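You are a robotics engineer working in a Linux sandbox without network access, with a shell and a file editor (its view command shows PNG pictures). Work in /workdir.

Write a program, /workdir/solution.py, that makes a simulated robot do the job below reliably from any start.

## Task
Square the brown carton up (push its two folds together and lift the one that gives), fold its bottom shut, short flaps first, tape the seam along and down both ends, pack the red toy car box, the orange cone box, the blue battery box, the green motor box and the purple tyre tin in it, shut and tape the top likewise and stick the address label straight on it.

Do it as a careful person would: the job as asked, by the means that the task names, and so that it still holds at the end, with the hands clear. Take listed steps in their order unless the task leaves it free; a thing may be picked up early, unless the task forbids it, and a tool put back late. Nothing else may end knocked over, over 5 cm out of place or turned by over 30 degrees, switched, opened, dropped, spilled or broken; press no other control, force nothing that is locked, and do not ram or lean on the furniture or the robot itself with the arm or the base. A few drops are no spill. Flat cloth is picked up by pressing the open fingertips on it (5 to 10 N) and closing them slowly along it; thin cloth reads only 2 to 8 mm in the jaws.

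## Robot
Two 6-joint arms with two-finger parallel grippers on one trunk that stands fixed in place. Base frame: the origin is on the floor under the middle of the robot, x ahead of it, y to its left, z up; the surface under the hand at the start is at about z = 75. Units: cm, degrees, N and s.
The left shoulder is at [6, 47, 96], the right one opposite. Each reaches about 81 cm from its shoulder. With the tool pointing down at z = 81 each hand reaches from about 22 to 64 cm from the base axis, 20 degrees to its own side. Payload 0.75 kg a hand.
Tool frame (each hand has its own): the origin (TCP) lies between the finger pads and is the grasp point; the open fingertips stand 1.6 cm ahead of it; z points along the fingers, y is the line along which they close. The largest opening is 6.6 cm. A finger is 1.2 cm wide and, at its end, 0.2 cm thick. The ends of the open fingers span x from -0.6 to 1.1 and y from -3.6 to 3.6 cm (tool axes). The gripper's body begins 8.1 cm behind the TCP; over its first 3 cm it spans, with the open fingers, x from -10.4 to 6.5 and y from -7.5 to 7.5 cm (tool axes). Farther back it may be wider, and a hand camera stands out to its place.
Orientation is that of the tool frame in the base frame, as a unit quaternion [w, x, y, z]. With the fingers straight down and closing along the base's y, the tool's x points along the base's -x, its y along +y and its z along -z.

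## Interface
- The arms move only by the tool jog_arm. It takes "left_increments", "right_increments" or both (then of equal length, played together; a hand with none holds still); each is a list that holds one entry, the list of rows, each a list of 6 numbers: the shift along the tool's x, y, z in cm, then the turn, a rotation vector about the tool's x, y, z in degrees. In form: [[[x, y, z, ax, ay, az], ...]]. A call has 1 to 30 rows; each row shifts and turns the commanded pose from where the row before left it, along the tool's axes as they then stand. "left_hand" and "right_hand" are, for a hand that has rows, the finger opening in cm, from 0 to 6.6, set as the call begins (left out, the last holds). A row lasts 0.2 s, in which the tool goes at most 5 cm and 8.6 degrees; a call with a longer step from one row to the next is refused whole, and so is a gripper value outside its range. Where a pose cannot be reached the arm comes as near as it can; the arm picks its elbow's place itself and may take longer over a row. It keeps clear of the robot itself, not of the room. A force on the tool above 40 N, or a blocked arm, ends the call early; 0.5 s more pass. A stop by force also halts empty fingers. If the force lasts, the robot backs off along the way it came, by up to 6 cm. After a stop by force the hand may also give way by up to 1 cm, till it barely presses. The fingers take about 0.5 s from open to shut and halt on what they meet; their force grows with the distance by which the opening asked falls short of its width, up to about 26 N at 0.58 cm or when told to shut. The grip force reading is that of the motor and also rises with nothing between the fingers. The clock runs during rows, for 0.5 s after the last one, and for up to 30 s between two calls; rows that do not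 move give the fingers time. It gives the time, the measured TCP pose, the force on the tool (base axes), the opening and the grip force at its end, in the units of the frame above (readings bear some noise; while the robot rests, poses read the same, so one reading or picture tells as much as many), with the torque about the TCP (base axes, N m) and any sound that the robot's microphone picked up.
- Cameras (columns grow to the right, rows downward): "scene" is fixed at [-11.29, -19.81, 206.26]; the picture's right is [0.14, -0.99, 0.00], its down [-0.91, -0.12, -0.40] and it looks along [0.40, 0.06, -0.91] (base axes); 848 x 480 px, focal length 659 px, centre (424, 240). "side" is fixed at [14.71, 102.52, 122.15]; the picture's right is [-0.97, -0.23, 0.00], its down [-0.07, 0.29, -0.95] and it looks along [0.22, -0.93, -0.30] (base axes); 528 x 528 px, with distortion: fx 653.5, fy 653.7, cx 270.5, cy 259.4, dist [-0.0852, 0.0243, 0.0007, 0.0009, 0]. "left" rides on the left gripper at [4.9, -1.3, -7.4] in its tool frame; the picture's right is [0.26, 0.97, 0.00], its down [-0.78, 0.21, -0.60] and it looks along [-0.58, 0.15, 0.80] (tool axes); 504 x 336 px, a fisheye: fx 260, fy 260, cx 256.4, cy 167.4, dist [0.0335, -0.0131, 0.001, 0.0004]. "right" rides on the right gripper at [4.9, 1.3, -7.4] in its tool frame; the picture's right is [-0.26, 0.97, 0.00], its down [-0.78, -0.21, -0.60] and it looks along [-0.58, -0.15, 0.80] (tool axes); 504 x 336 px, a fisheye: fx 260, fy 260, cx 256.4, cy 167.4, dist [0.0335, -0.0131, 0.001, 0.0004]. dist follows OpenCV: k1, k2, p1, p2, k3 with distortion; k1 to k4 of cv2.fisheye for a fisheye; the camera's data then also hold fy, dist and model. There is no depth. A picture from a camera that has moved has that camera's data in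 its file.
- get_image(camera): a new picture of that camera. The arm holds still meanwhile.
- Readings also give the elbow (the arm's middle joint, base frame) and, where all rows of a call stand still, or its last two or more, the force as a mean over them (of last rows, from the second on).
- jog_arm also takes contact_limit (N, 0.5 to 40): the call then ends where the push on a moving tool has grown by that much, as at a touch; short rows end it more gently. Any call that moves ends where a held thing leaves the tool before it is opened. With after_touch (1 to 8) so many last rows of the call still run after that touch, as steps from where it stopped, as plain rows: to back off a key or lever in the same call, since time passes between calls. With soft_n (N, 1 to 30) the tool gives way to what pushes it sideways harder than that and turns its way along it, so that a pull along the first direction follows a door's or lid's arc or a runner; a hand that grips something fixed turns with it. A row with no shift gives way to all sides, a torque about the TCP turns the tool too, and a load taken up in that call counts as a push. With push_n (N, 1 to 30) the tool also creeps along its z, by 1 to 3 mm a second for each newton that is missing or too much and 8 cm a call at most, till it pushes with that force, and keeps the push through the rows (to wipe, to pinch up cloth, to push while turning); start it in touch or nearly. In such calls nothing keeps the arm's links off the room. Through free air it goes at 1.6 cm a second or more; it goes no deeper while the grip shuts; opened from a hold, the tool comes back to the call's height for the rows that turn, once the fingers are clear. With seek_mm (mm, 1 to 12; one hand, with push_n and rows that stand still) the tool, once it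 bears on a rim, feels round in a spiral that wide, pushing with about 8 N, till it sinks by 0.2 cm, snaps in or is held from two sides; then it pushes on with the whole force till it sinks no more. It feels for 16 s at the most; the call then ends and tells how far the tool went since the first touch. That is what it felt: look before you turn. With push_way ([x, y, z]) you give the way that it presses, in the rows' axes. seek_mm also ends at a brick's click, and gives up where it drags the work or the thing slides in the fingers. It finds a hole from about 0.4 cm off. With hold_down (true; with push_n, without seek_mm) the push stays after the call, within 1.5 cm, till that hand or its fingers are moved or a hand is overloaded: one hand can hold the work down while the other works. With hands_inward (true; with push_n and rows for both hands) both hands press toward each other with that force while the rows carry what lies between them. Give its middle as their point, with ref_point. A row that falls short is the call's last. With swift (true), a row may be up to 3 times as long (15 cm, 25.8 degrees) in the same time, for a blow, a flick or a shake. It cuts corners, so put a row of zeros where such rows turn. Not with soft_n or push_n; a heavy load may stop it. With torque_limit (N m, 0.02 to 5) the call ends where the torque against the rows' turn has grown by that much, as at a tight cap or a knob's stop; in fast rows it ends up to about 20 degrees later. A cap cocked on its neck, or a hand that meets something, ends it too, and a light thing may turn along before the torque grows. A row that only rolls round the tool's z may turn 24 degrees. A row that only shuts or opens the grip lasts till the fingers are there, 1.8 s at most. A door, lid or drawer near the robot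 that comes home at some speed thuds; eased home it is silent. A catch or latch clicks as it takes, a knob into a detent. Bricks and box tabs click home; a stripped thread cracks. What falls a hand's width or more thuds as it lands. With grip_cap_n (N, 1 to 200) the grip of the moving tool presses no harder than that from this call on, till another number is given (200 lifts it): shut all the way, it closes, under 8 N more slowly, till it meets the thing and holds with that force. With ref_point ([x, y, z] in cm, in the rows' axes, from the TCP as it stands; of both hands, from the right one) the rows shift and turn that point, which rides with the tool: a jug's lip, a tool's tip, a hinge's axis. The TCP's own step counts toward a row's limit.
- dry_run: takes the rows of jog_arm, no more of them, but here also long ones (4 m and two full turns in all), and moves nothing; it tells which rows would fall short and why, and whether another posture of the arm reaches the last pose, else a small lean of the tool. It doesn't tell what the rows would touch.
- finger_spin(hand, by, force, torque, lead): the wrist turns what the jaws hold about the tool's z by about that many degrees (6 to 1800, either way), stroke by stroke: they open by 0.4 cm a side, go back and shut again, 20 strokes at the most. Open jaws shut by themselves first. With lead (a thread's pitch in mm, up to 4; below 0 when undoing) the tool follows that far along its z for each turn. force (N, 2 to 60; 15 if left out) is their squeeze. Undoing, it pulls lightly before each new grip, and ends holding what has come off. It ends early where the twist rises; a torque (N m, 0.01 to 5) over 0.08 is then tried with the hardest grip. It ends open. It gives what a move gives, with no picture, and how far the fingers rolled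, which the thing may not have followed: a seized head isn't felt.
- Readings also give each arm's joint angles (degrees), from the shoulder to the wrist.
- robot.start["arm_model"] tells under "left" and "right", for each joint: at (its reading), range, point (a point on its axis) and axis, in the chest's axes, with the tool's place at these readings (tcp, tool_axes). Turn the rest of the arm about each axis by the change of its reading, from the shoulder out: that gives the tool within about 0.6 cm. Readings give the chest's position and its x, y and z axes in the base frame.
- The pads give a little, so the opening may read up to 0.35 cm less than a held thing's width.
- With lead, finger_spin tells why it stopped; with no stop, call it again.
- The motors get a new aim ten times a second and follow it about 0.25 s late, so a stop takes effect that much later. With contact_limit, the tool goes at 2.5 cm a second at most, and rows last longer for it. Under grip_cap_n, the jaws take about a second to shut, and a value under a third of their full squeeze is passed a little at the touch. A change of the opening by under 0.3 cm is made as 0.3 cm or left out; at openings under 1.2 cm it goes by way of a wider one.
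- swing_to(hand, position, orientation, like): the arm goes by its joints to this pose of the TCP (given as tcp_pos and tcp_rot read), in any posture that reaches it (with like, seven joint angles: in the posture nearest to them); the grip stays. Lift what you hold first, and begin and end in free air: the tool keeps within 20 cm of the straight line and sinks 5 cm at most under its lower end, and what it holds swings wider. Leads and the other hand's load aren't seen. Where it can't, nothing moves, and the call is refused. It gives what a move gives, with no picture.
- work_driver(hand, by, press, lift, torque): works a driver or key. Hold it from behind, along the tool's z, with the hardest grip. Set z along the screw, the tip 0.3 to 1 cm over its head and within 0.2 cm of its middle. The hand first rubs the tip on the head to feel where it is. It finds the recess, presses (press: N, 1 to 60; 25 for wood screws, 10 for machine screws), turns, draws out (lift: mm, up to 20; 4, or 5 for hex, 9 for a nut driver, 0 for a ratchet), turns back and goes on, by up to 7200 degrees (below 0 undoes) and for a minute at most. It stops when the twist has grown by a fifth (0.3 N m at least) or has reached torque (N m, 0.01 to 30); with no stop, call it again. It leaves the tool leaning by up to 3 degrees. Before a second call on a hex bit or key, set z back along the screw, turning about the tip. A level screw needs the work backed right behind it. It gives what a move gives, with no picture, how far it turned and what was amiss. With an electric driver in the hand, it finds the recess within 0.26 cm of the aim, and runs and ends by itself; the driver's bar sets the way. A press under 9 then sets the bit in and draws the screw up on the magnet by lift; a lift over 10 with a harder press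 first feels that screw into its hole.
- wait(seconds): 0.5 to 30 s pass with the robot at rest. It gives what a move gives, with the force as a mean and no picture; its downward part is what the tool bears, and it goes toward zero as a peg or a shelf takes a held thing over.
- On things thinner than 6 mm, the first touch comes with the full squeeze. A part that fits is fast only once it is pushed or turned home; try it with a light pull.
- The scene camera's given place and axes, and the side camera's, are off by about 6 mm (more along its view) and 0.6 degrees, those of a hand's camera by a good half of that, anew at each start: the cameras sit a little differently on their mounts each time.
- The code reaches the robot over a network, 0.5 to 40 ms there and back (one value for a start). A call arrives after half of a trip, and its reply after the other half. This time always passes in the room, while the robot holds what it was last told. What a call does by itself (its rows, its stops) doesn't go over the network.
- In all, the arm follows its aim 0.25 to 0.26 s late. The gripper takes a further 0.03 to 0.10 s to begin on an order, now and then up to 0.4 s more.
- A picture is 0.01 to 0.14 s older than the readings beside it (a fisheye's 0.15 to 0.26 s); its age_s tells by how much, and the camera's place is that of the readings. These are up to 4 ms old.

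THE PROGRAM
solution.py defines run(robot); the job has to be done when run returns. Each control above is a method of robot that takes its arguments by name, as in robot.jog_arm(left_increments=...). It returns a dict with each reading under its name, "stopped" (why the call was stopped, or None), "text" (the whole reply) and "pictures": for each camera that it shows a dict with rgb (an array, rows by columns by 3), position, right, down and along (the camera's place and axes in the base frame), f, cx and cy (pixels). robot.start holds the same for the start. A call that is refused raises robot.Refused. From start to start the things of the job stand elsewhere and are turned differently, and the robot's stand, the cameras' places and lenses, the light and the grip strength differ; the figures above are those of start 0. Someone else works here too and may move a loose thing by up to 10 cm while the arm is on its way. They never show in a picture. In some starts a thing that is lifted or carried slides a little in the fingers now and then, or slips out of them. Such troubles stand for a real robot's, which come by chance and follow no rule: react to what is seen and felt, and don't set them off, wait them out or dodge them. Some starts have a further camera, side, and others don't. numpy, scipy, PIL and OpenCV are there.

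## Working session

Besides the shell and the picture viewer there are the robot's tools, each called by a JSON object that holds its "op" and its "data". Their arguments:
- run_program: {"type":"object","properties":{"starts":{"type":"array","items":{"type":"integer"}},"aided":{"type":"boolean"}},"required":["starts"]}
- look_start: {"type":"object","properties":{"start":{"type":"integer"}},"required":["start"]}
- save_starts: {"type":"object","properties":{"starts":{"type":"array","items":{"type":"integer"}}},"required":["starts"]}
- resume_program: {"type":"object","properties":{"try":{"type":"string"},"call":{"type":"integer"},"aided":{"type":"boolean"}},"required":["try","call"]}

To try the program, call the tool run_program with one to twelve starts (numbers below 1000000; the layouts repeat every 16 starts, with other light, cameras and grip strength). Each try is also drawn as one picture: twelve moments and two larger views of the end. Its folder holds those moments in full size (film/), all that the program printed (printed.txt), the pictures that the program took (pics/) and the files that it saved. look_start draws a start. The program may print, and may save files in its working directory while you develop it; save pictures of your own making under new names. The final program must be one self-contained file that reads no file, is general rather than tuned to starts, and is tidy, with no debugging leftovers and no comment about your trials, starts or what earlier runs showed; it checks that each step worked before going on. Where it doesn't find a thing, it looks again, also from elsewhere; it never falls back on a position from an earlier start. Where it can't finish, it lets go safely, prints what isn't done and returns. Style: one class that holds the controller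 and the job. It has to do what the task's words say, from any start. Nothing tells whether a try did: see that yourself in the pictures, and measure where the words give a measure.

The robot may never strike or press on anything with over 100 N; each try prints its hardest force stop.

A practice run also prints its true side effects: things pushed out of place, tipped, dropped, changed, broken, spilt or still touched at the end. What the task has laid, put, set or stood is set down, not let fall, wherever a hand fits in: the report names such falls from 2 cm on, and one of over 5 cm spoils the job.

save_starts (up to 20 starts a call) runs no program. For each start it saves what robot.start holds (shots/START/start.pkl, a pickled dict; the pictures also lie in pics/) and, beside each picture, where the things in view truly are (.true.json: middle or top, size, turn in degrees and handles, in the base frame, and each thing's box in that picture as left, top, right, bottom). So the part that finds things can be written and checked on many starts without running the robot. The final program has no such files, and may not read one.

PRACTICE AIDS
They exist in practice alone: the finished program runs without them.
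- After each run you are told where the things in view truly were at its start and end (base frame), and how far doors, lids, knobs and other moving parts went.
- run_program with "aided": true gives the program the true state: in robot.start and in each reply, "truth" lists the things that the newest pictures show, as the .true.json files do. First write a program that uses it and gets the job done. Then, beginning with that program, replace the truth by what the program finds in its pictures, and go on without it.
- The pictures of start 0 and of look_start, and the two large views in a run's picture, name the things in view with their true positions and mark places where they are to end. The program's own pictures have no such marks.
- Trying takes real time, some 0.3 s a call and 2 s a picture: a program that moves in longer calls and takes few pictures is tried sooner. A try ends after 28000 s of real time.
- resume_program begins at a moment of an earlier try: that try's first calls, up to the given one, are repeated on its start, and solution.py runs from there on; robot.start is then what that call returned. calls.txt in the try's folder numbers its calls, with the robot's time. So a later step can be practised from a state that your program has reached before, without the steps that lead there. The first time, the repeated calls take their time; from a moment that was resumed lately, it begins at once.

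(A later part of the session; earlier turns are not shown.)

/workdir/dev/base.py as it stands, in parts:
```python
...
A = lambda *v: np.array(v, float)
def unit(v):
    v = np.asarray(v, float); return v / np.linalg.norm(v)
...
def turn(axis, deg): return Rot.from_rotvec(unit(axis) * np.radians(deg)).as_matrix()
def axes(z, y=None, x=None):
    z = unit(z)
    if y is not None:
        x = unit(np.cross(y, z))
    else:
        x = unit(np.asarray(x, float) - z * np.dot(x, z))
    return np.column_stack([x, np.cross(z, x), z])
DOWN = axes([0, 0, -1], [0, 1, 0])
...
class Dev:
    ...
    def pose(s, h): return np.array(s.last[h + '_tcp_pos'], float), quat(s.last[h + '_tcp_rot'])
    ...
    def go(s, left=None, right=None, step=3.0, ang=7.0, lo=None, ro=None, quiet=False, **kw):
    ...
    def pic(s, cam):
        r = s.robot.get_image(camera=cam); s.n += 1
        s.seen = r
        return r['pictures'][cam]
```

View /workdir/runs/002_start11/film.png

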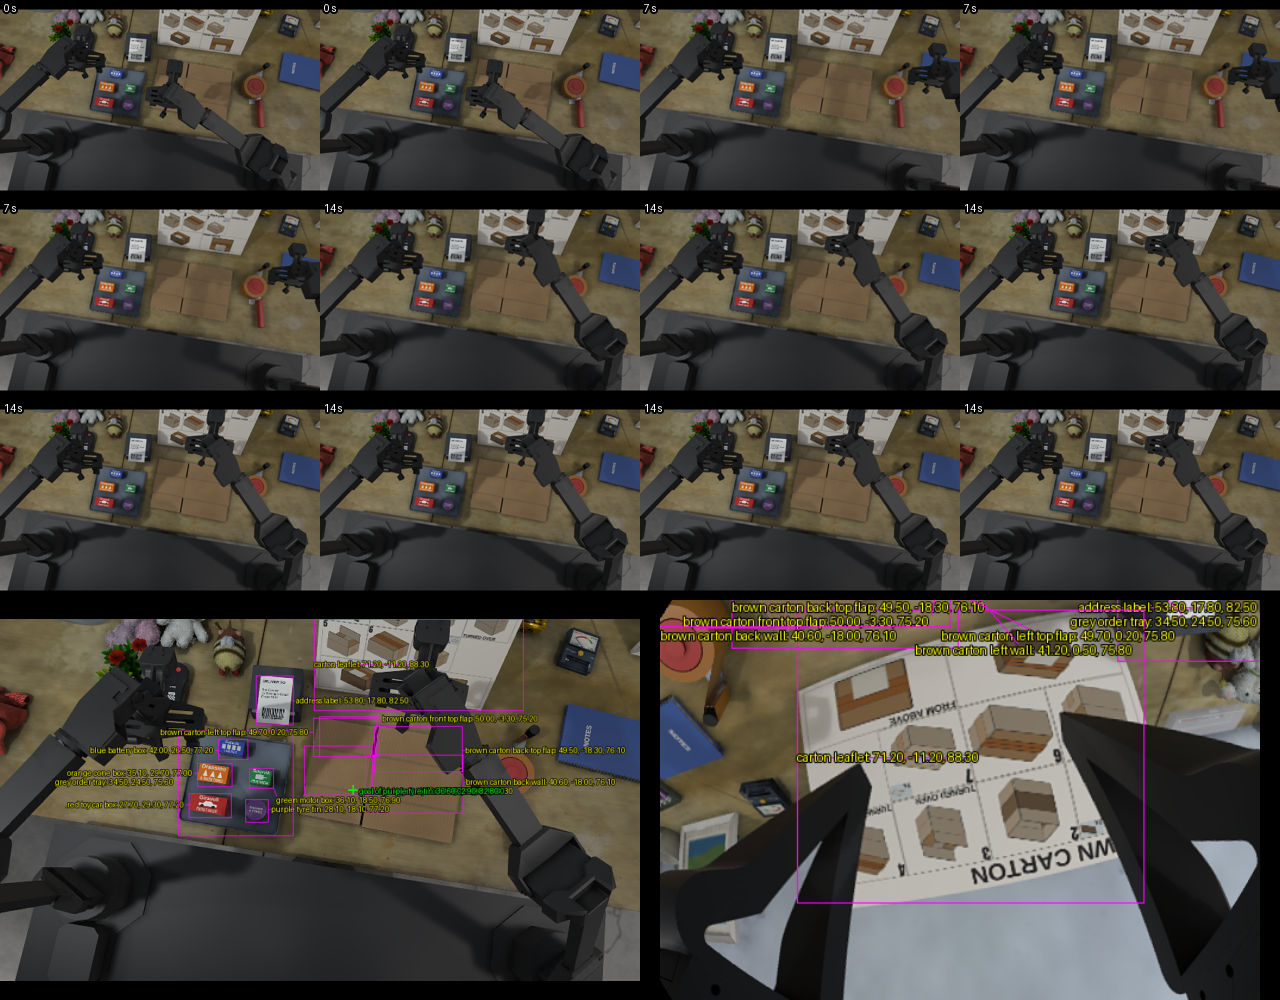

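```bash
cd /workdir; cat > dev/mont.py <<'EOF'
#!/usr/bin/env python3
"""mont.py out cols scale file[:x0,y0,x1,y1] ... ; brightened montage"""
import sys, cv2, numpy as np, os
out, cols, w = sys.argv[1], int(sys.argv[2]), int(sys.argv[3])
ims = []
for a in sys.argv[4:]:
    f, *c = a.split(':')
    im = cv2.imread(f)
    if c and c[0]:
        x0, y0, x1, y1 = map(int, c[0].split(',')); im = im[y0:y1, x0:x1]
    g = im.astype(float) / 255
    g = np.clip(g / max(np.percentile(g, 99), .3) , 0, 1) ** 0.75
    im = (g * 255).astype('uint8')
    im = cv2.resize(im, None, fx=w / im.shape[1], fy=w / im.shape[1], interpolation=cv2.INTER_CUBIC if w > im.shape[1] else cv2.INTER_AREA)
    cv2.putText(im, os.path.basename(f)[:-4], (4, 14), 0, .5, (0, 255, 255), 1)
    ims.append(im)
rows = []
for i in range(0, len(ims), cols):
    r = ims[i:i + cols]; h = max(m.shape[0] for m in r)
    r = [np.pad(m, ((0, h - m.shape[0]), (0, 0), (0, 0))) for m in r]
    r = np.hstack(r); rows.append(np.pad(r, ((0, 0), (0, cols * w - r.shape[1]), (0, 0))))
cv2.imwrite(out, np.vstack(rows))
EOF
chmod +x dev/mont.py; P=runs/002_start11/pics; dev/mont.py v/a.png 2 700 $P/007_right.png $P/009_right.png $P/010_side.png $P/013_side.png
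```

```text
(no output)
```

View /workdir/v/a.png

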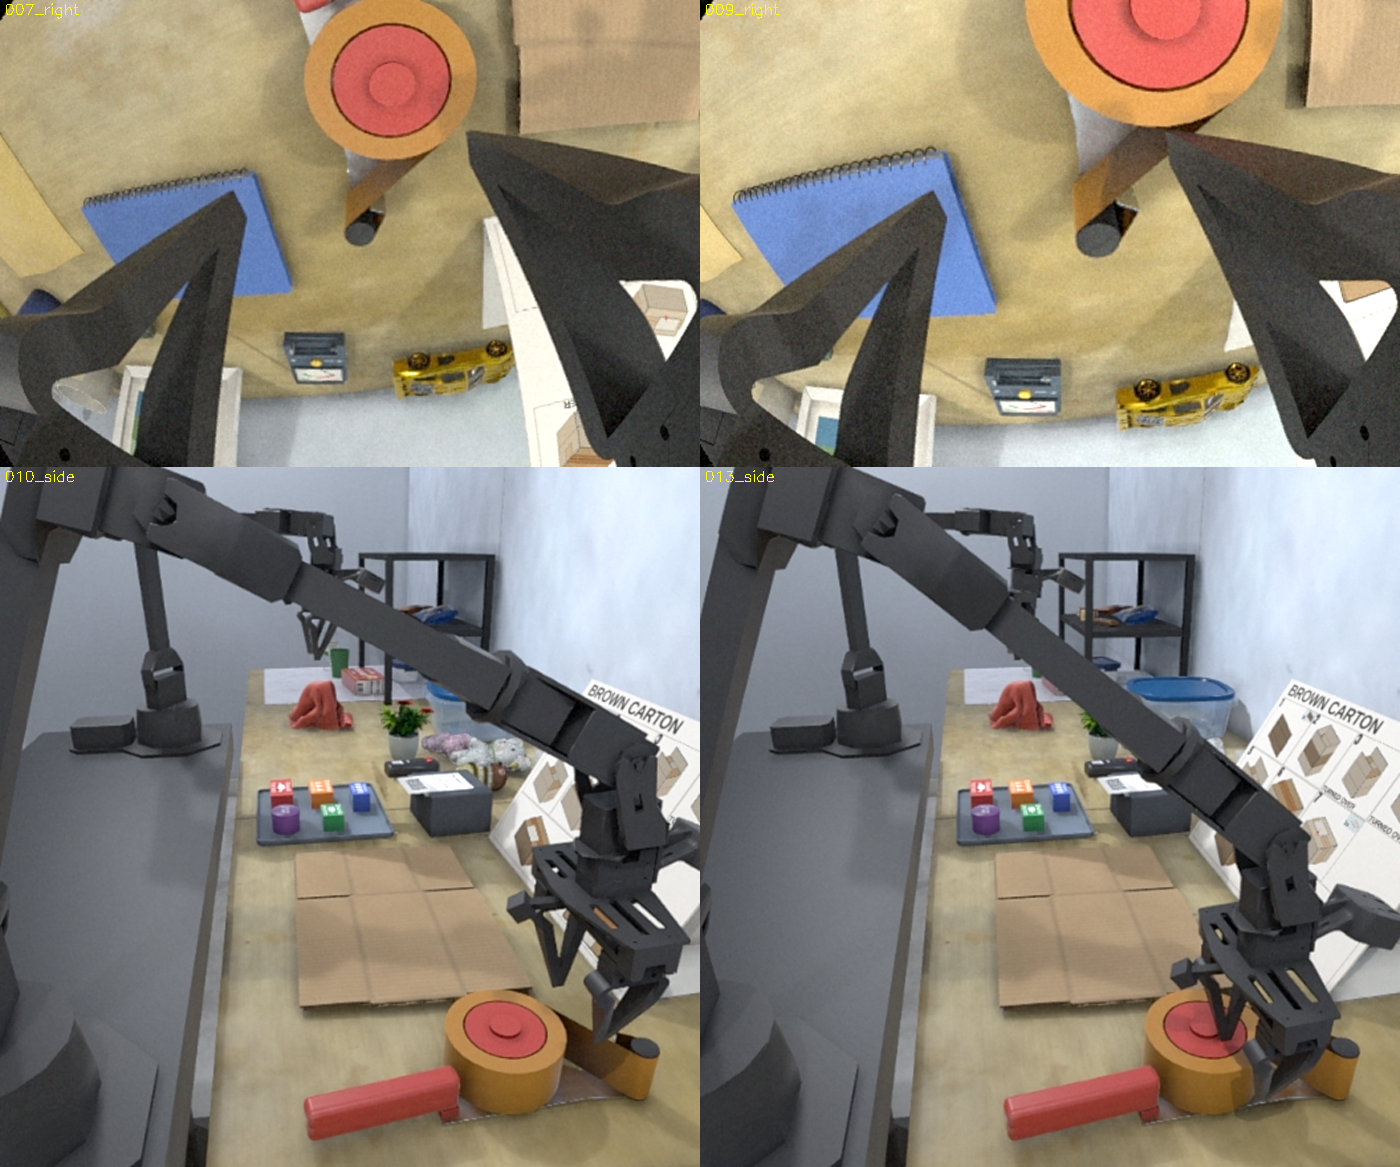

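```bash
cd /workdir; pip list 2>/dev/null | head -40; cat > dev/cam.py <<'EOF'
import json, numpy as np, cv2
class Cam:
    def __init__(s, d):
        s.p = np.array(d['position'], float); s.R = np.column_stack([d['right'], d['down'], d['along']]).astype(float)
        s.f = np.array([d['f'], d.get('fy', d['f'])], float); s.c = np.array([d['cx'], d['cy']], float)
        s.k = np.array(d['dist'], float) if 'dist' in d else None; s.model = d.get('model'); s.rgb = d.get('rgb')
    @classmethod
    def load(cls, png):
        d = json.load(open(png[:-4] + '.json')); d['rgb'] = cv2.imread(png)[:, :, ::-1].copy(); return cls(d)
    def pix(s, P):
        q = (np.asarray(P, float) - s.p) @ s.R
        if s.model == 'fisheye':
            r = np.hypot(q[..., 0], q[..., 1]) + 1e-9; t = np.arctan2(r, q[..., 2]); k = s.k
            u = q[..., :2] * (t * (1 + k[0]*t**2 + k[1]*t**4 + k[2]*t**6 + k[3]*t**8) / r)[..., None]
        else:
            u = q[..., :2] / q[..., 2:]
            if s.k is not None:
                k = s.k; x, y = u[..., 0], u[..., 1]; r2 = x*x + y*y; g = 1 + k[0]*r2 + k[1]*r2**2 + k[4]*r2**3
                u = np.stack([x*g + 2*k[2]*x*y + k[3]*(r2 + 2*x*x), y*g + k[2]*(r2 + 2*y*y) + 2*k[3]*x*y], -1)
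        return u * s.f + s.c
    def ray(s, uv):
        u = (np.asarray(uv, float) - s.c) / s.f
        if s.model == 'fisheye':
            r = np.linalg.norm(u, axis=-1) + 1e-9; t = r.copy(); k = s.k
            for _ in range(8): t = r / (1 + k[0]*t**2 + k[1]*t**4 + k[2]*t**6 + k[3]*t**8)
            q = np.concatenate([u * (np.sin(t) / r)[..., None], np.cos(t)[..., None]], -1)
        else:
            if s.k is not None:
                sh = u.shape; u = cv2.undistortPoints(u.reshape(-1, 1, 2), np.eye(3), s.k).reshape(sh)
            q = np.concatenate([u, np.ones(u.shape[:-1] + (1,))], -1); q /= np.linalg.norm(q, axis=-1, keepdims=True)
        return q @ s.R.T
    def at(s, uv, z):
        d = s.ray(uv); return s.p + d * ((z - s.p[2]) / d[..., 2])[..., None]
    def ortho(s, z, x0, x1, y0, y1, k):
        xs = np.arange(x1, x0, -1 / k); ys = np.arange(y1, y0, -1 / k)
        P = np.stack([*np.meshgrid(xs, ys, indexing='ij'), np.full((len(xs), len(ys)), z)], -1)
        u = s.pix(P).astype('float32')
        return cv2.remap(s.rgb, u[..., 0], u[..., 1], cv2.INTER_CUBIC)
def grid(im, x0, x1, y0, y1, k, step=5):
    im = im.copy()
    for x in np.arange(np.ceil(x0 / step) * step, x1, step):
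        r = int((x1 - x) * k); im[r:r+1, ::4] = (0, 255, 255); cv2.putText(im, f'{x:g}', (2, r), 0, .4, (255, 255, 0))
    for y in np.arange(np.ceil(y0 / step) * step, y1, step):
        c = int((y1 - y) * k); im[::4, c:c+1] = (0, 255, 255); cv2.putText(im, f'{y:g}', (c, 12), 0, .4, (255, 255, 0))
    return im
def bright(im):
    g = im.astype(float) / 255; return (np.clip(g / max(np.percentile(g, 99), .3), 0, 1) ** .75 * 255).astype('uint8')
def save(f, im): cv2.imwrite(f, im[:, :, ::-1])
EOF
cd dev; python3 -c "
from cam import *
c=Cam.load('../runs/002_start11/pics/000_scene.png')
a=grid(bright(c.ortho(80.3,20,60,-52,-28,20)),20,60,-52,-28,20,2)
b=grid(bright(c.ortho(78.5,20,60,-52,-28,20)),20,60,-52,-28,20,2)
c=Cam.load('../runs/002_start11/pics/009_right.png')
d=grid(bright(c.ortho(80.3,40,60,-47,-35,40)),40,60,-47,-35,40,1)
save('../v/a.png',np.hstack([a,b,d]))
"
```

```text
(no output)
```

View /workdir/v/a.png

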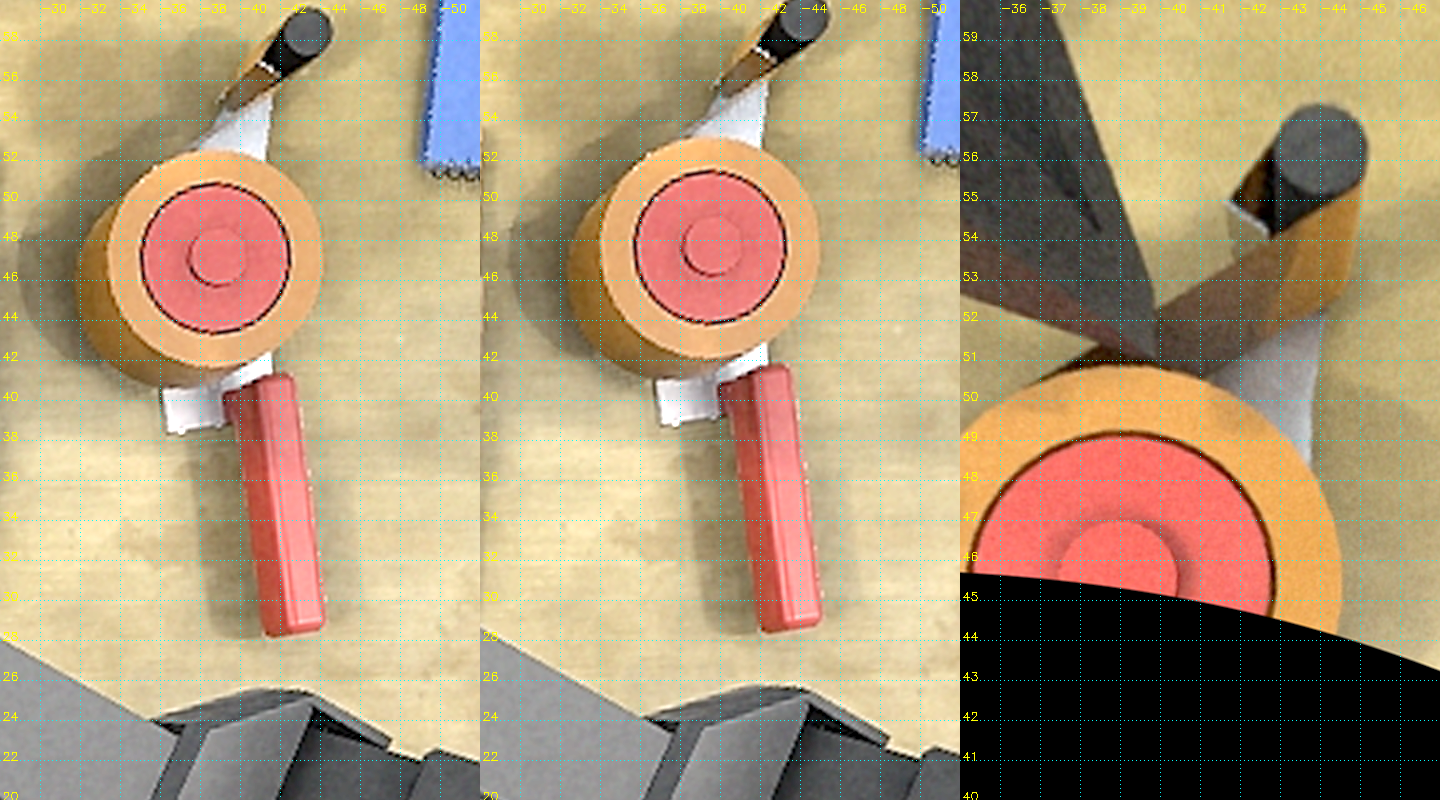

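```bash
cd /workdir; cat > dev/e2.py <<'EOF'
def run(robot):
    d = Dev(robot)
    d.go(right=(A(35, -35, 100), DOWN), left=(A(35,25,105), DOWN), quiet=True)
    R = turn(Z,90)@DOWN
    d.go(right=(A(55, -42, 88), turn(Z,-90)@DOWN), quiet=True); d.pic('right')
    d.go(right=(A(55, -42, 84), turn(X,-20)@turn(Z,-90)@DOWN), quiet=True); d.pic('right')
    d.go(right=(A(50, -42, 92), turn(Z,-90)@DOWN), quiet=True); d.pic('right')
    d.go(right=(A(42, -40, 100), turn(Z,-90)@DOWN), quiet=True); d.pic('right')
    G = turn(Z,5)@DOWN
    d.go(right=(A(38, -42.3, 88), G)); d.pic('right')
    d.go(right=(A(38, -42.3, 77.3), G), step=1.5); d.pic('right'); d.pic('side')
    d.go(right=[d.cmd['right']]*4, ro=0); d.pic('right'); d.pic('side')
    d.go(right=(A(38, -42.3, 83), G), step=.7); d.pic('right'); d.pic('side')
    d.go(right=(A(38, -42.3, 92), G), step=1); d.pic('right'); d.pic('side')
    d.go(right=[d.cmd['right']]*15); d.pic('side')
EOF
cat dev/base.py dev/e2.py > solution.py
```

```text
(no output)
```

{"op": "run_program", "data": {"starts": [11]}}

```text
start 11: the program ran to its end; ended at 25 s after 25 calls; force stops 0; side effects: parcel gun is still touched; picture: runs/003_start11/film.png
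truly, at the start (base frame, cm): brown carton middle [41.1, -3.0, 75.2], turned -92.0 degrees; red toy car box middle [27.7, 29.3, 77.2], turned -90.0 degrees; brown carton inside top [36.6, -2.9, 82.8], turned -92.0 degrees; orange cone box middle [35.1, 29.7, 77.0], turned -90.0 degrees; blue battery box middle [42.0, 26.5, 77.2], turned -90.0 degrees; green motor box middle [36.1, 18.5, 76.9], turned -90.0 degrees; purple tyre tin middle [28.1, 18.1, 77.2], turned -90.0 degrees; address label middle [53.8, 17.8, 82.5], turned -86.0 degrees; grey order tray middle [34.5, 24.5, 75.6], turned -90.0 degrees; brown carton left bottom flap middle [32.7, 0.8, 75.8], turned to 0.0 degrees (shut 90.0, open 0.0); brown carton front bottom flap middle [32.2, -2.7, 75.2], turned to 0.0 degrees (shut 90.0, open 0.0); brown carton left wall middle [41.2, 0.5, 75.8], turned to 2.0 degrees (shut 90.0, open 0.0); label feeder middle [56.4, 18.0, 78.7], turned -86.0 degrees; remote control middle [56.2, 44.0, 76.3], turned -86.0 degrees; brown carton back bottom flap middle [31.8, -17.7, 76.1], turned to 0.0 degrees (shut 90.0, open 0.0); brown carton left top flap middle [49.7, 0.2, 75.8], turned to 0.0 degrees (shut 90.0, open 0.0)
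truly, at the end (base frame, cm): brown carton middle [41.1, -3.0, 75.2], turned -92.0 degrees; red toy car box middle [27.7, 29.3, 77.2], turned -90.0 degrees; brown carton inside top [36.6, -2.9, 82.8], turned -92.0 degrees; orange cone box middle [35.1, 29.7, 77.0], turned -90.0 degrees; blue battery box middle [42.0, 26.5, 77.2], turned -90.0 degrees; green motor box middle [36.1, 18.5, 76.9], turned -90.0 degrees; purple tyre tin middle [28.1, 18.1, 77.2], turned -90.0 degrees; address label middle [53.8, 17.8, 82.5], turned -86.0 degrees; red tape gun middle [41.3, -39.9, 87.7], turned 7.0 degrees; brown carton right wall middle [40.5, -21.5, 75.4], turned to 2.0 degrees (shut 90.0, open 0.0); brown carton right bottom flap middle [32.0, -21.2, 75.4], turned to -0.0 degrees (shut 90.0, open 0.0); brown carton back wall middle [40.6, -18.0, 76.1], turned to 178.0 degrees (shut 90.0, open 0.0); brown carton back bottom flap middle [31.8, -17.7, 76.1], turned to 0.0 degrees (shut 90.0, open 0.0); grey order tray middle [34.5, 24.5, 75.6], turned -90.0 degrees; brown carton back top flap middle [49.5, -18.3, 76.1], turned to 0.0 degrees (shut 90.0, open 0.0); notebook middle [58.0, -63.0, 75.6], turned -6.0 degrees
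truly, parts that move: brown carton left bottom flap turns from 90 (shut) to 0 (open) degrees: 0 at the start, 0 to 0 on the way, 0 at the end; brown carton front bottom flap turns from 90 (shut) to 0 (open) degrees: 0 at the start, 0 to 0 on the way, 0 at the end; brown carton left wall turns from 90 (shut) to 0 (open) degrees: 2 at the start, 2 to 2 on the way, 2 at the end; brown carton back bottom flap turns from 90 (shut) to 0 (open) degrees: 0 at the start, 0 to 0 on the way, 0 at the end; brown carton left top flap turns from 90 (shut) to 0 (open) degrees: 0 at the start, 0 to 0 on the way, 0 at the end; brown carton right bottom flap turns from 90 (shut) to 0 (open) degrees: -0 at the start, -0 to -0 on the way, -0 at the end; brown carton right wall turns from 90 (shut) to 0 (open) degrees: 2 at the start, 2 to 2 on the way, 2 at the end; brown carton back wall turns from 90 (shut) to 0 (open) degrees: 178 at the start, 178 to 178 on the way, 178 at the end
#10 t=13.2 (1.6s) r p=[ 38.14 -41.93  88.39] err=[0.14 0.37 0.39] rot=[ 1.3 -0.5  0. ] F=[1.2 0.5 2.4] o=6.6 g=0.1 j=[  8   3   0 122   2  54   2] 
#12 t=15.3 (1.0s) r p=[ 38.12 -41.93  77.75] err=[0.12 0.37 0.45] rot=[ 1.4 -0.6 -0.2] F=[ 1.4 -0.1  1.6] o=6.6 g=0.0 j=[  8  19   0 127   2  34   2] 
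#15 t=17.1 (1.0s) r p=[ 38.05 -41.94  77.6 ] err=[0.05 0.36 0.3 ] rot=[ 1.3 -0.5 -0.4] F=[ 1.2 -1.8  6.1] o=2.22 g=32.8 j=[  8  19   0 127   2  34   2] 
#18 t=19.4 (1.5s) r p=[ 37.05 -42.09  81.68] err=[-0.95  0.21 -1.32] rot=[0.9 2.7 0. ] F=[-0.3  0.1 -9.5] o=2.16 g=32.6 j=[  8  12   0 126   2  44   2] 
#21 t=21.8 (1.5s) r p=[ 37.19 -42.14  90.5 ] err=[-0.81  0.16 -1.5 ] rot=[0.8 2.8 0. ] F=[-0.8 -0.1 -9.8] o=2.16 g=33.5 j=[  8   2   0 119   1  62   2] 
#24 t=25.3 (2.1s) r p=[ 37.34 -42.16  90.69] err=[-0.66  0.14 -1.31] rot=[0.9 2.6 0. ] F=[ 2.6  0.4 -7.9] o=2.16 g=33.1 j=[  8   1   0 119   1  62   2]
```

```bash
cd /workdir; P=runs/003_start11/pics; ls $P | grep png | tr '\n' ' '; dev/mont.py v/a.png 3 540 $P/004_right.png $P/006_right.png $P/008_right.png $P/010_right.png  $P/017_right.png $P/023_right.png $P/018_side.png:180,250,528,528 $P/021_side.png:180,250,528,528 $P/026_side.png:180,150,528,428
```

```text
000_left.png 000_right.png 000_scene.png 000_side.png 004_right.png 006_right.png 008_right.png 010_right.png 013_right.png 015_right.png 016_side.png 018_right.png 019_side.png 022_right.png 023_side.png 025_right.png 026_side.png 029_side.png [ WARN:0@0.090] global loadsave.cpp:275 findDecoder imread_('runs/003_start11/pics/017_right.png'): can't open/read file: check file path/integrity
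Traceback (most recent call last):
  File "/workdir/dev/mont.py", line 11, in <module>
    g = im.astype(float) / 255
        ^^^^^^^^^
AttributeError: 'NoneType' object has no attribute 'astype'
```

View /workdir/v/a.png

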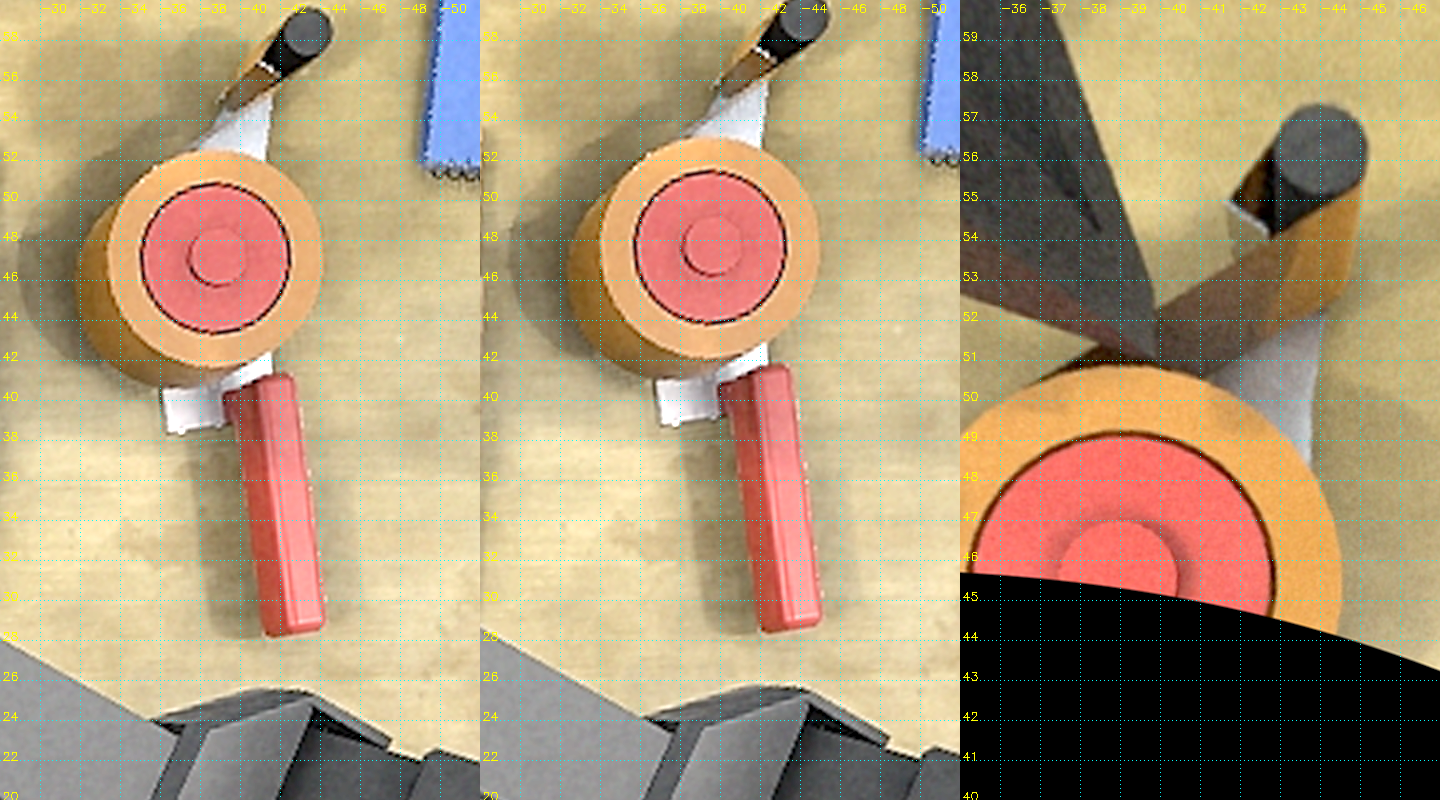

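```bash
cd /workdir; cat > dev/m <<'EOF'
#!/usr/bin/env python3
"""m [-r RUNPREFIX] [-o out] cols width cam/i,j,k[/x0,y0,x1,y1] ...   (cam: scene side left right film or a glob of saved files; index 'a' = all, 'i:j' slice; start pictures left out)"""
import sys, cv2, numpy as np, os, glob
a = sys.argv[1:]; run = ''; out = '/workdir/v/a.png'
while a[0].startswith('-'):
    if a[0] == '-r': run = a[1]
    if a[0] == '-o': out = '/workdir/v/' + a[1] + '.png'
    a = a[2:]
run = sorted(glob.glob(f'/workdir/runs/{run}*'))[-1]
cols, w = int(a[0]), int(a[1]); ims = []
if os.path.exists(out): os.remove(out)
for spec in a[2:]:
    cam, *r = spec.split('/')
    if cam == 'film': fs = sorted(glob.glob(f'{run}/film/*.png'))
    elif cam in ('scene', 'side', 'left', 'right'): fs = [f for f in sorted(glob.glob(f'{run}/pics/*_{cam}.png'), key=lambda f: int(os.path.basename(f).split('_')[0])) if '/000_' not in f]
    else: fs = sorted(glob.glob(f'{run}/{cam}.png') + glob.glob(f'{run}/{cam}.jpg'))
    sel = []
    for i in (r[0] if r else 'a').split(','):
        if i == 'a': sel += fs
        elif ':' in i: sel += fs[slice(*[int(v) if v else None for v in i.split(':')])]
        elif -len(fs) <= int(i) < len(fs): sel.append(fs[int(i)])
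    for f in sel:
        im = cv2.imread(f)
        if len(r) > 1:
            x0, y0, x1, y1 = map(int, r[1].split(',')); im = im[y0:y1, x0:x1]
        g = im.astype(float) / 255
        im = (np.clip(g / max(np.percentile(g, 99), .3), 0, 1) ** 0.75 * 255).astype('uint8')
        im = cv2.resize(im, (w, round(im.shape[0] * w / im.shape[1])), interpolation=cv2.INTER_CUBIC if w > im.shape[1] else cv2.INTER_AREA)
        cv2.putText(im, os.path.basename(f)[:-4], (4, 14), 0, .5, (0, 255, 255), 1)
        ims.append(im)
rows = []
for i in range(0, len(ims), cols):
    r = ims[i:i + cols]; h = max(m.shape[0] for m in r)
    r = np.hstack([np.pad(m, ((0, h - m.shape[0]), (0, 0), (0, 0))) for m in r]); rows.append(np.pad(r, ((0, 0), (0, cols * w - r.shape[1]), (0, 0))))
cv2.imwrite(out, np.vstack(rows)); print(run, len(ims), np.vstack(rows).shape)
EOF
chmod +x dev/m; rm dev/mont.py; dev/m 3 540 right/0,1,2,3,6,8 side/1,2,4/180,200,528,528
```

```text
/workdir/runs/003_start11 9 (1229, 1620, 3)
```

View /workdir/v/a.png

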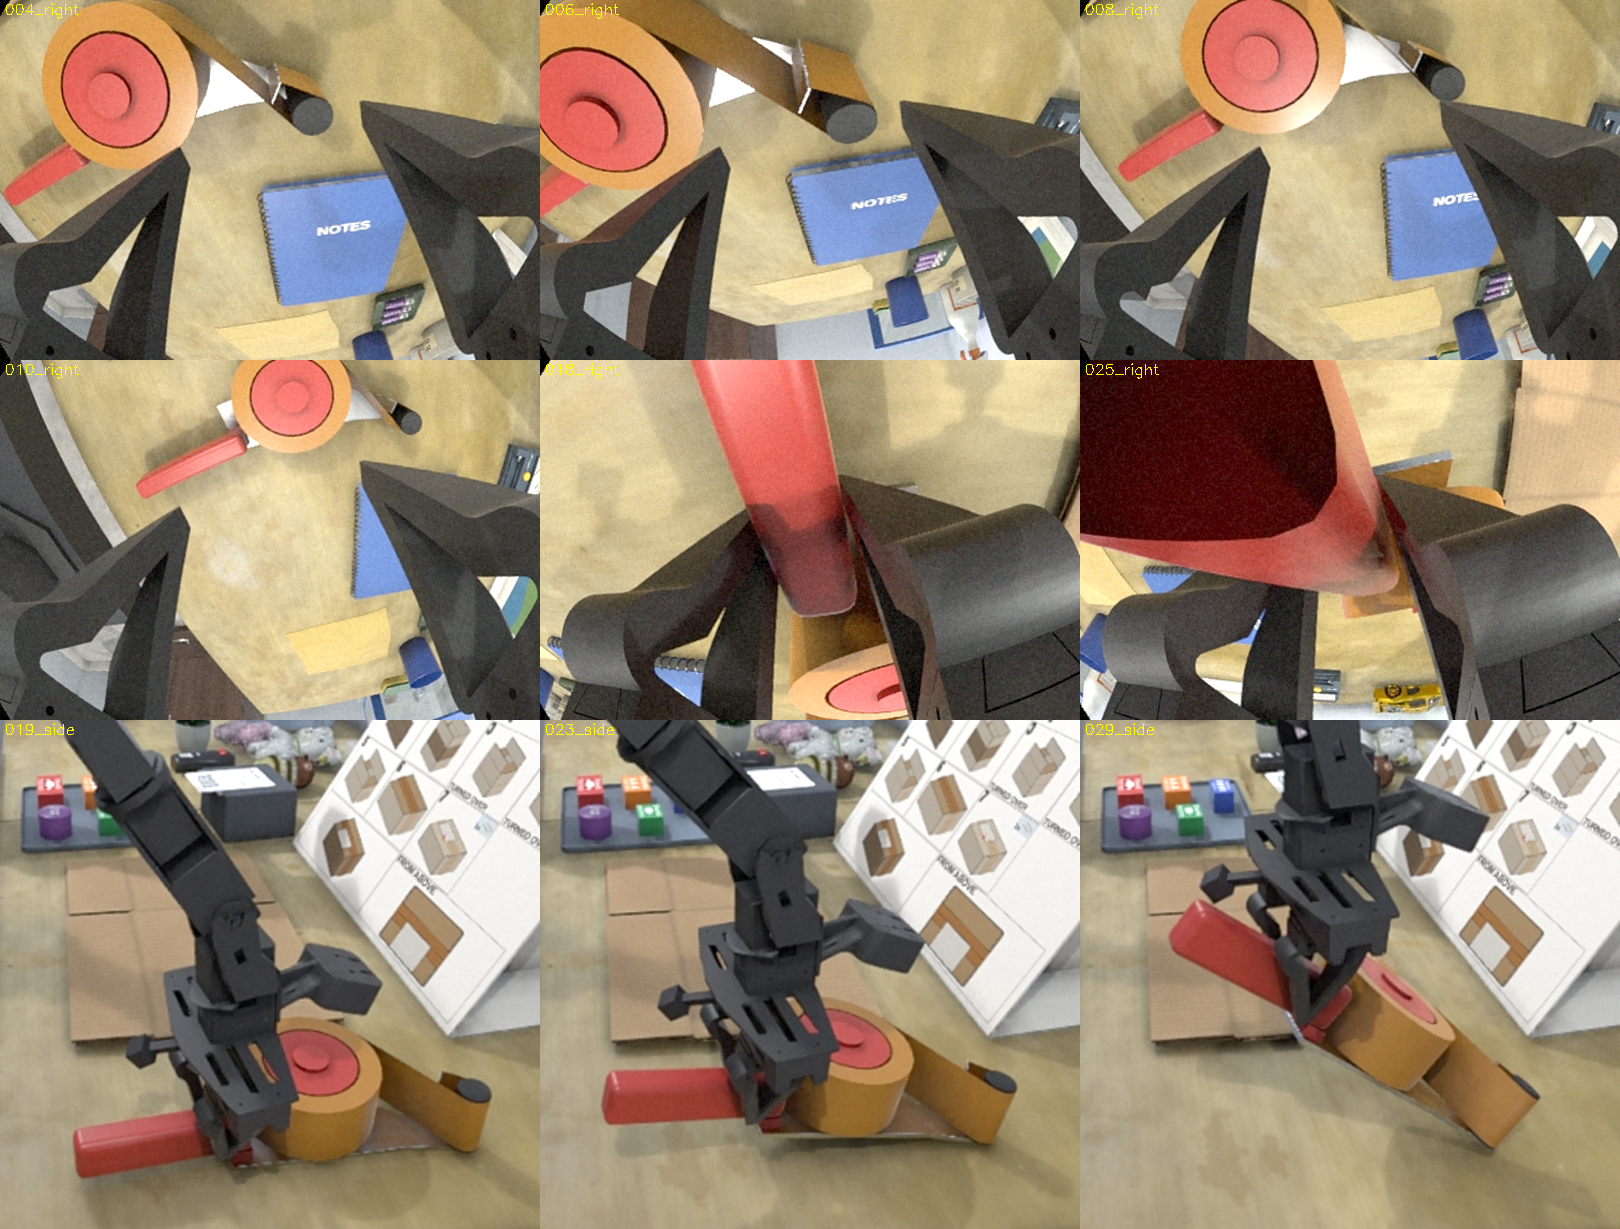

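```bash
cd /workdir; cat >> dev/base.py <<'EOF'
    def tr(s, cam='scene'):
        s.pic(cam); T = {t['name']: t for t in s.seen.get('truth', [])}
        s.T = T
        c = T.get('brown carton')
        print('   carton', c and (c['centre'], c.get('yaw'), c.get('tilt')), {n[13:].replace(' flap', '').replace('bottom', 'b').replace('top', 't'): t['now'] for n, t in T.items() if 'now' in t})
        return T
EOF
cat > dev/e3.py <<'EOF'
def run(robot):
    d = Dev(robot)
    yaw = -2; K = turn(Z, yaw); c = A(41.1, -3.0, 75)
    W = lambda x, y, z: c + K @ A(x, y, z)
    RL = K @ turn(X, -20) @ turn(Z, 90) @ DOWN
    RR = K @ turn(X, 25) @ turn(Z, 90) @ DOWN
    tip = lambda p, R: (p - 1.6 * R[:, 2], R)
    d.go(left=tip(W(0, 13, 8), RL), right=tip(W(0, -28.5, 8), RR), lo=4, ro=4)
    d.go(left=tip(W(0, 13, -.3), RL), right=tip(W(0, -28.5, -.3), RR), step=1)
    d.pic('side')
    d.go(left=tip(W(0, 10.8, -.3), RL), right=tip(W(0, -25.8, -.3), RR), step=.4)
    d.tr('side')
    for a in (10, 25, 45, 60):
        way = []
        for b in np.linspace(a - 10, a, 3):
            way.append(tip(W(0, -11 - 15 * np.cos(np.radians(b)) + .5, 15 * np.sin(np.radians(b)) - .3), RR))
        d.go(right=way, step=.7); d.tr('side')
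    d.pic('scene'); d.pic('right')
    p, R = d.cmd['right']
    d.go(right=(p + A(0, -10, 0), R), step=.7); d.tr('side')
EOF
cat dev/base.py dev/e3.py > solution.py
```

```text
(no output)
```

{"op": "run_program", "data": {"starts": [11], "aided": true}}

```text
start 11: the program ran to its end; ended at 18 s after 17 calls; force stops 2, the hardest at 46 N; side effects: none; picture: runs/004_start11/film.png
truly, at the start (base frame, cm): brown carton middle [41.1, -3.0, 75.2], turned -92.0 degrees; red toy car box middle [27.7, 29.3, 77.2], turned -90.0 degrees; brown carton inside top [36.6, -2.9, 82.8], turned -92.0 degrees; orange cone box middle [35.1, 29.7, 77.0], turned -90.0 degrees; blue battery box middle [42.0, 26.5, 77.2], turned -90.0 degrees; green motor box middle [36.1, 18.5, 76.9], turned -90.0 degrees; purple tyre tin middle [28.1, 18.1, 77.2], turned -90.0 degrees; address label middle [53.8, 17.8, 82.5], turned -86.0 degrees; grey order tray middle [34.5, 24.5, 75.6], turned -90.0 degrees; brown carton left bottom flap middle [32.7, 0.8, 75.8], turned to 0.0 degrees (shut 90.0, open 0.0); brown carton front bottom flap middle [32.2, -2.7, 75.2], turned to 0.0 degrees (shut 90.0, open 0.0); brown carton left wall middle [41.2, 0.5, 75.8], turned to 2.0 degrees (shut 90.0, open 0.0); label feeder middle [56.4, 18.0, 78.7], turned -86.0 degrees; remote control middle [56.2, 44.0, 76.3], turned -86.0 degrees; brown carton back bottom flap middle [31.8, -17.7, 76.1], turned to 0.0 degrees (shut 90.0, open 0.0); brown carton left top flap middle [49.7, 0.2, 75.8], turned to 0.0 degrees (shut 90.0, open 0.0)
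truly, at the end (base frame, cm): brown carton middle [41.1, -3.0, 75.2], turned -92.0 degrees; red toy car box middle [27.7, 29.3, 77.2], turned -90.0 degrees; brown carton inside top [36.6, -2.9, 82.8], turned -92.0 degrees; orange cone box middle [35.1, 29.7, 77.0], turned -90.0 degrees; blue battery box middle [42.0, 26.5, 77.2], turned -90.0 degrees; green motor box middle [36.1, 18.5, 76.9], turned -90.0 degrees; purple tyre tin middle [28.1, 18.1, 77.2], turned -90.0 degrees; address label middle [53.8, 17.8, 82.5], turned -86.0 degrees; brown carton left wall middle [41.2, 0.5, 75.8], turned to 2.0 degrees (shut 90.0, open 0.0); brown carton left top flap middle [49.7, 0.2, 75.8], turned to 0.0 degrees (shut 90.0, open 0.0); brown carton left bottom flap middle [32.7, 0.8, 75.8], turned to 0.0 degrees (shut 90.0, open 0.0); red tape gun middle [42.1, -41.9, 77.9], turned -1.0 degrees; brown carton front top flap middle [50.0, -3.3, 75.2], turned to 0.0 degrees (shut 90.0, open 0.0); label feeder middle [56.4, 18.0, 78.7], turned -86.0 degrees; grey order tray middle [34.5, 24.5, 75.6], turned -90.0 degrees; brown carton right wall middle [40.5, -21.5, 75.4], turned to 2.0 degrees (shut 90.0, open 0.0)
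truly, parts that move: brown carton left bottom flap turns from 90 (shut) to 0 (open) degrees: 0 at the start, 0 to 0 on the way, 0 at the end; brown carton front bottom flap turns from 90 (shut) to 0 (open) degrees: 0 at the start, 0 to 0 on the way, 0 at the end; brown carton left wall turns from 90 (shut) to 0 (open) degrees: 2 at the start, 2 to 2 on the way, 2 at the end; brown carton back bottom flap turns from 90 (shut) to 0 (open) degrees: 0 at the start, 0 to 0 on the way, 0 at the end; brown carton left top flap turns from 90 (shut) to 0 (open) degrees: 0 at the start, 0 to 0 on the way, 0 at the end; brown carton right wall turns from 90 (shut) to 0 (open) degrees: 2 at the start, 2 to 2 on the way, 2 at the end; brown carton right bottom flap turns from 90 (shut) to 0 (open) degrees: -0 at the start, -0 to -0 on the way, -0 at the end; brown carton back wall turns from 90 (shut) to 0 (open) degrees: 178 at the start, 178 to 178 on the way, 178 at the end
 -1.3  0.5] F=[-5.  -4.3 20.8] o=4.08 g=1.9 j=[  11   26    0  122   48   35 -119] 
#4 t=6.9 (0.9s) l p=[42.14  9.74 76.77] err=[0.64 1.4  0.57] rot=[ 0.  -0.3  0.5] F=[ 5.2 -5.7  3.4] o=3.99 g=0.0 j=[ 40  41   0  88  24  40 111] 
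#4 t=6.9 (0.9s) r p=[ 40.52 -31.51  77.33] err=[ 0.34 -2.05  1.18] rot=[ 1.1 -1.2  0. ] F=[-0.7  1.2  5.7] o=4.08 g=2.0 j=[  11   26    0  122   48   35 -118] 
   STOP stopped in row 5 (right hand): the force on the tool passed its limit at 45 N (the readings are from after the stop); the commanded pose is now the measured one
   carton ([41.1, -3.0, 75.2], -92.0, 0) {'left wall': 2.0, 'right wall': 2.0, 'left t': 0.0, 'right b': -0.0, 'right t': -0.0, 'left b': 0.0, 'back wall': 178.0}
#6 t=8.3 (0.9s) r p=[ 40.76 -31.09  77.31] err=[ 0.57 -2.16 -1.44] rot=[-0.1 -2.3 -0.1] F=[-1.6 -2.8  4.5] o=4.05 g=1.0 j=[  13   25    0  122   47   33 -116] 
   STOP stopped in row 5 (right hand): the force on the tool passed its limit at 46 N (the readings are from after the stop); the commanded pose is now the measured one
   carton ([41.1, -3.0, 75.2], -92.0, 0) {'right wall': 2.0, 'left wall': 2.0, 'left t': 0.0, 'right t': -0.0, 'right b': -0.0, 'back wall': 178.0, 'left b': 0.0}
#8 t=10.9 (1.3s) r p=[ 39.75 -28.29  81.32] err=[-0.49 -0.53 -1.17] rot=[-0.   2.5 -0.4] F=[-1.1 -1.2 -4.4] o=3.99 g=0.0 j=[  17   20    0  119   38   41 -100] 
   carton ([41.1, -3.0, 75.2], -92.0, 0) {'right wall': 2.0, 'left wall': 2.0, 'back wall': 178.0, 'right b': -0.0, 'left t': 0.0, 'right t': -0.0, 'left b': 0.0, 'back b': 0.0}
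#10 t=13.0 (1.1s) r p=[ 40.11 -25.22  85.5 ] err=[-0.23 -0.45 -1.26] rot=[-0.2  2.5 -0.5] F=[-0.9 -1.6 -4.8] o=3.99 g=0.1 j=[ 21  16   0 114  33  46 -88] 
   carton ([41.1, -3.0, 75.2], -92.0, 0) {'left wall': 2.0, 'right wall': 2.0, 'back wall': 178.0, 'left t': 0.0, 'right b': -0.0, 'right t': -0.0, 'left b': 0.0, 'back b': 0.0}
#12 t=14.8 (0.9s) r p=[ 40.35 -22.42  87.9 ] err=[-0.1  -0.76 -1.24] rot=[-0.4  2.4 -0.4] F=[-0.5 -0.9 -5.3] o=3.99 g=0.0 j=[ 25  16   0 109  30  49 -81] 
   carton ([41.1, -3.0, 75.2], -92.0, 0) {'left wall': 2.0, 'right wall': 2.0, 'back wall': 178.0, 'left t': 0.0, 'left b': 0.0, 'right b': -0.0, 'back b': 0.0, 'right t': -0.0}
#16 t=18.3 (1.9s) r p=[ 40.5  -31.72  88.36] err=[ 0.05 -0.06 -0.78] rot=[ 0.3  1.7 -0.2] F=[ 7.   2.9 -2.3] o=3.99 g=0.1 j=[ 11  11   0 116  32  53 -96] 
   carton ([41.1, -3.0, 75.2], -92.0, 0) {'left wall': 2.0, 'left t': 0.0, 'left b': 0.0, 'front t': 0.0, 'right wall': 2.0}
```

```bash
cd /workdir; dev/m 4 400 side/a/100,150,500,500 scene/0/400,50,800,400
```

```text
/workdir/runs/004_start11 8 (700, 1600, 3)
```

View /workdir/v/a.png

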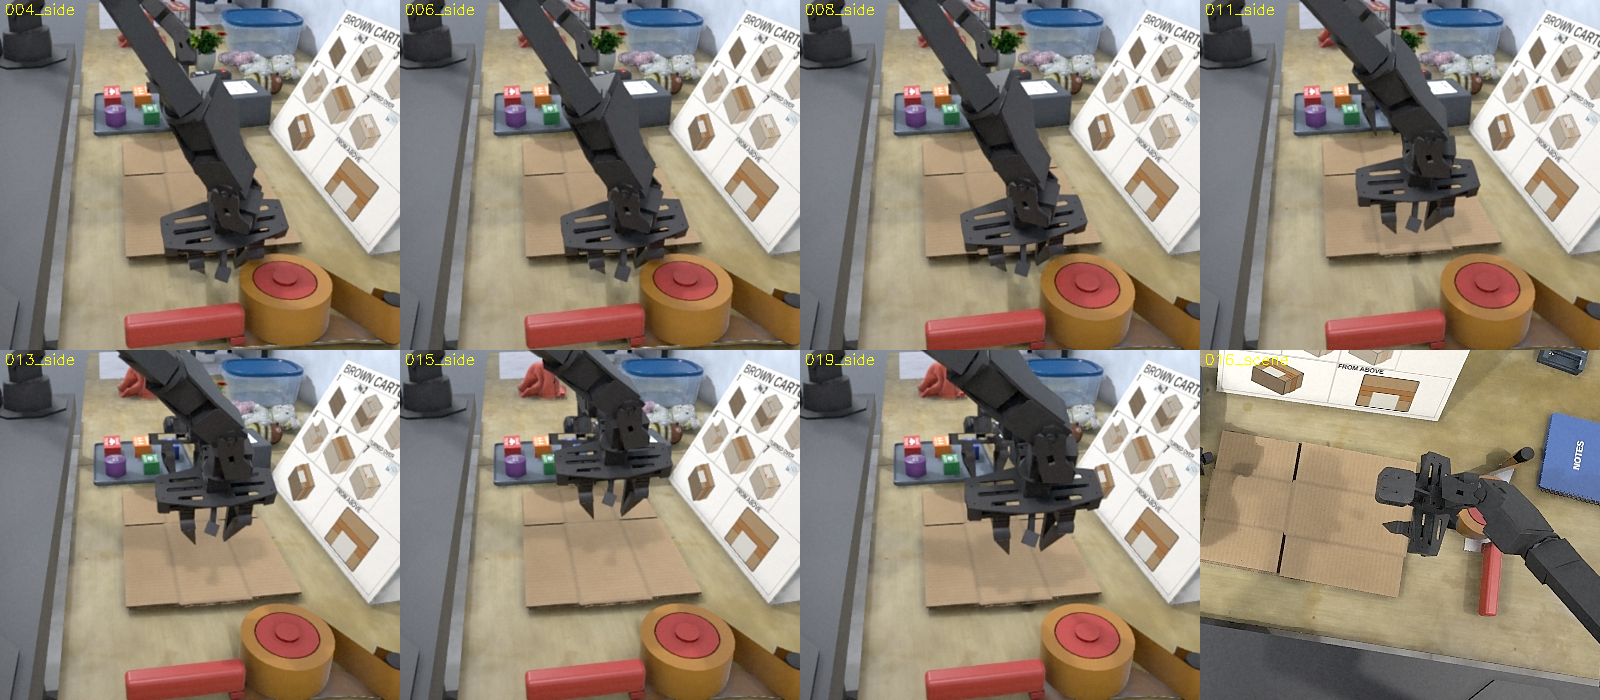

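```bash
cd /workdir; cat > dev/e4.py <<'EOF'
def run(robot):
    d = Dev(robot)
    cam = np.array(robot.start['pictures']['side']['position'])
    p = A(36, -36, 103); c = p + A(0, 0, 6)
    v = unit(c - cam); z = unit(-Z + v * v[2]); out = []
    d.go(left=(A(35, 30, 105), DOWN), quiet=True)
    for name, R, o in (('xz', axes(z, y=v), 6.6), ('xz0', axes(z, y=v), 0), ('yz0', axes(z, x=-v), 0), ('yz2', axes(z, x=-v), 2.2), ('yz', axes(z, x=-v), 6.6), ('in', axes(z, x=-v) @ turn(Z, 35), 6.6)):
        d.go(right=[(p, R)] * 3, ro=o); d.go(right=[(p, R)] * 3, quiet=True)
        out.append((name, d.pose('right'), d.pic('side'), d.pic('right')))
    pickle.dump(out, open('g.pkl', 'wb'))
EOF
cat dev/base.py dev/e4.py > solution.py
```

```text
(no output)
```

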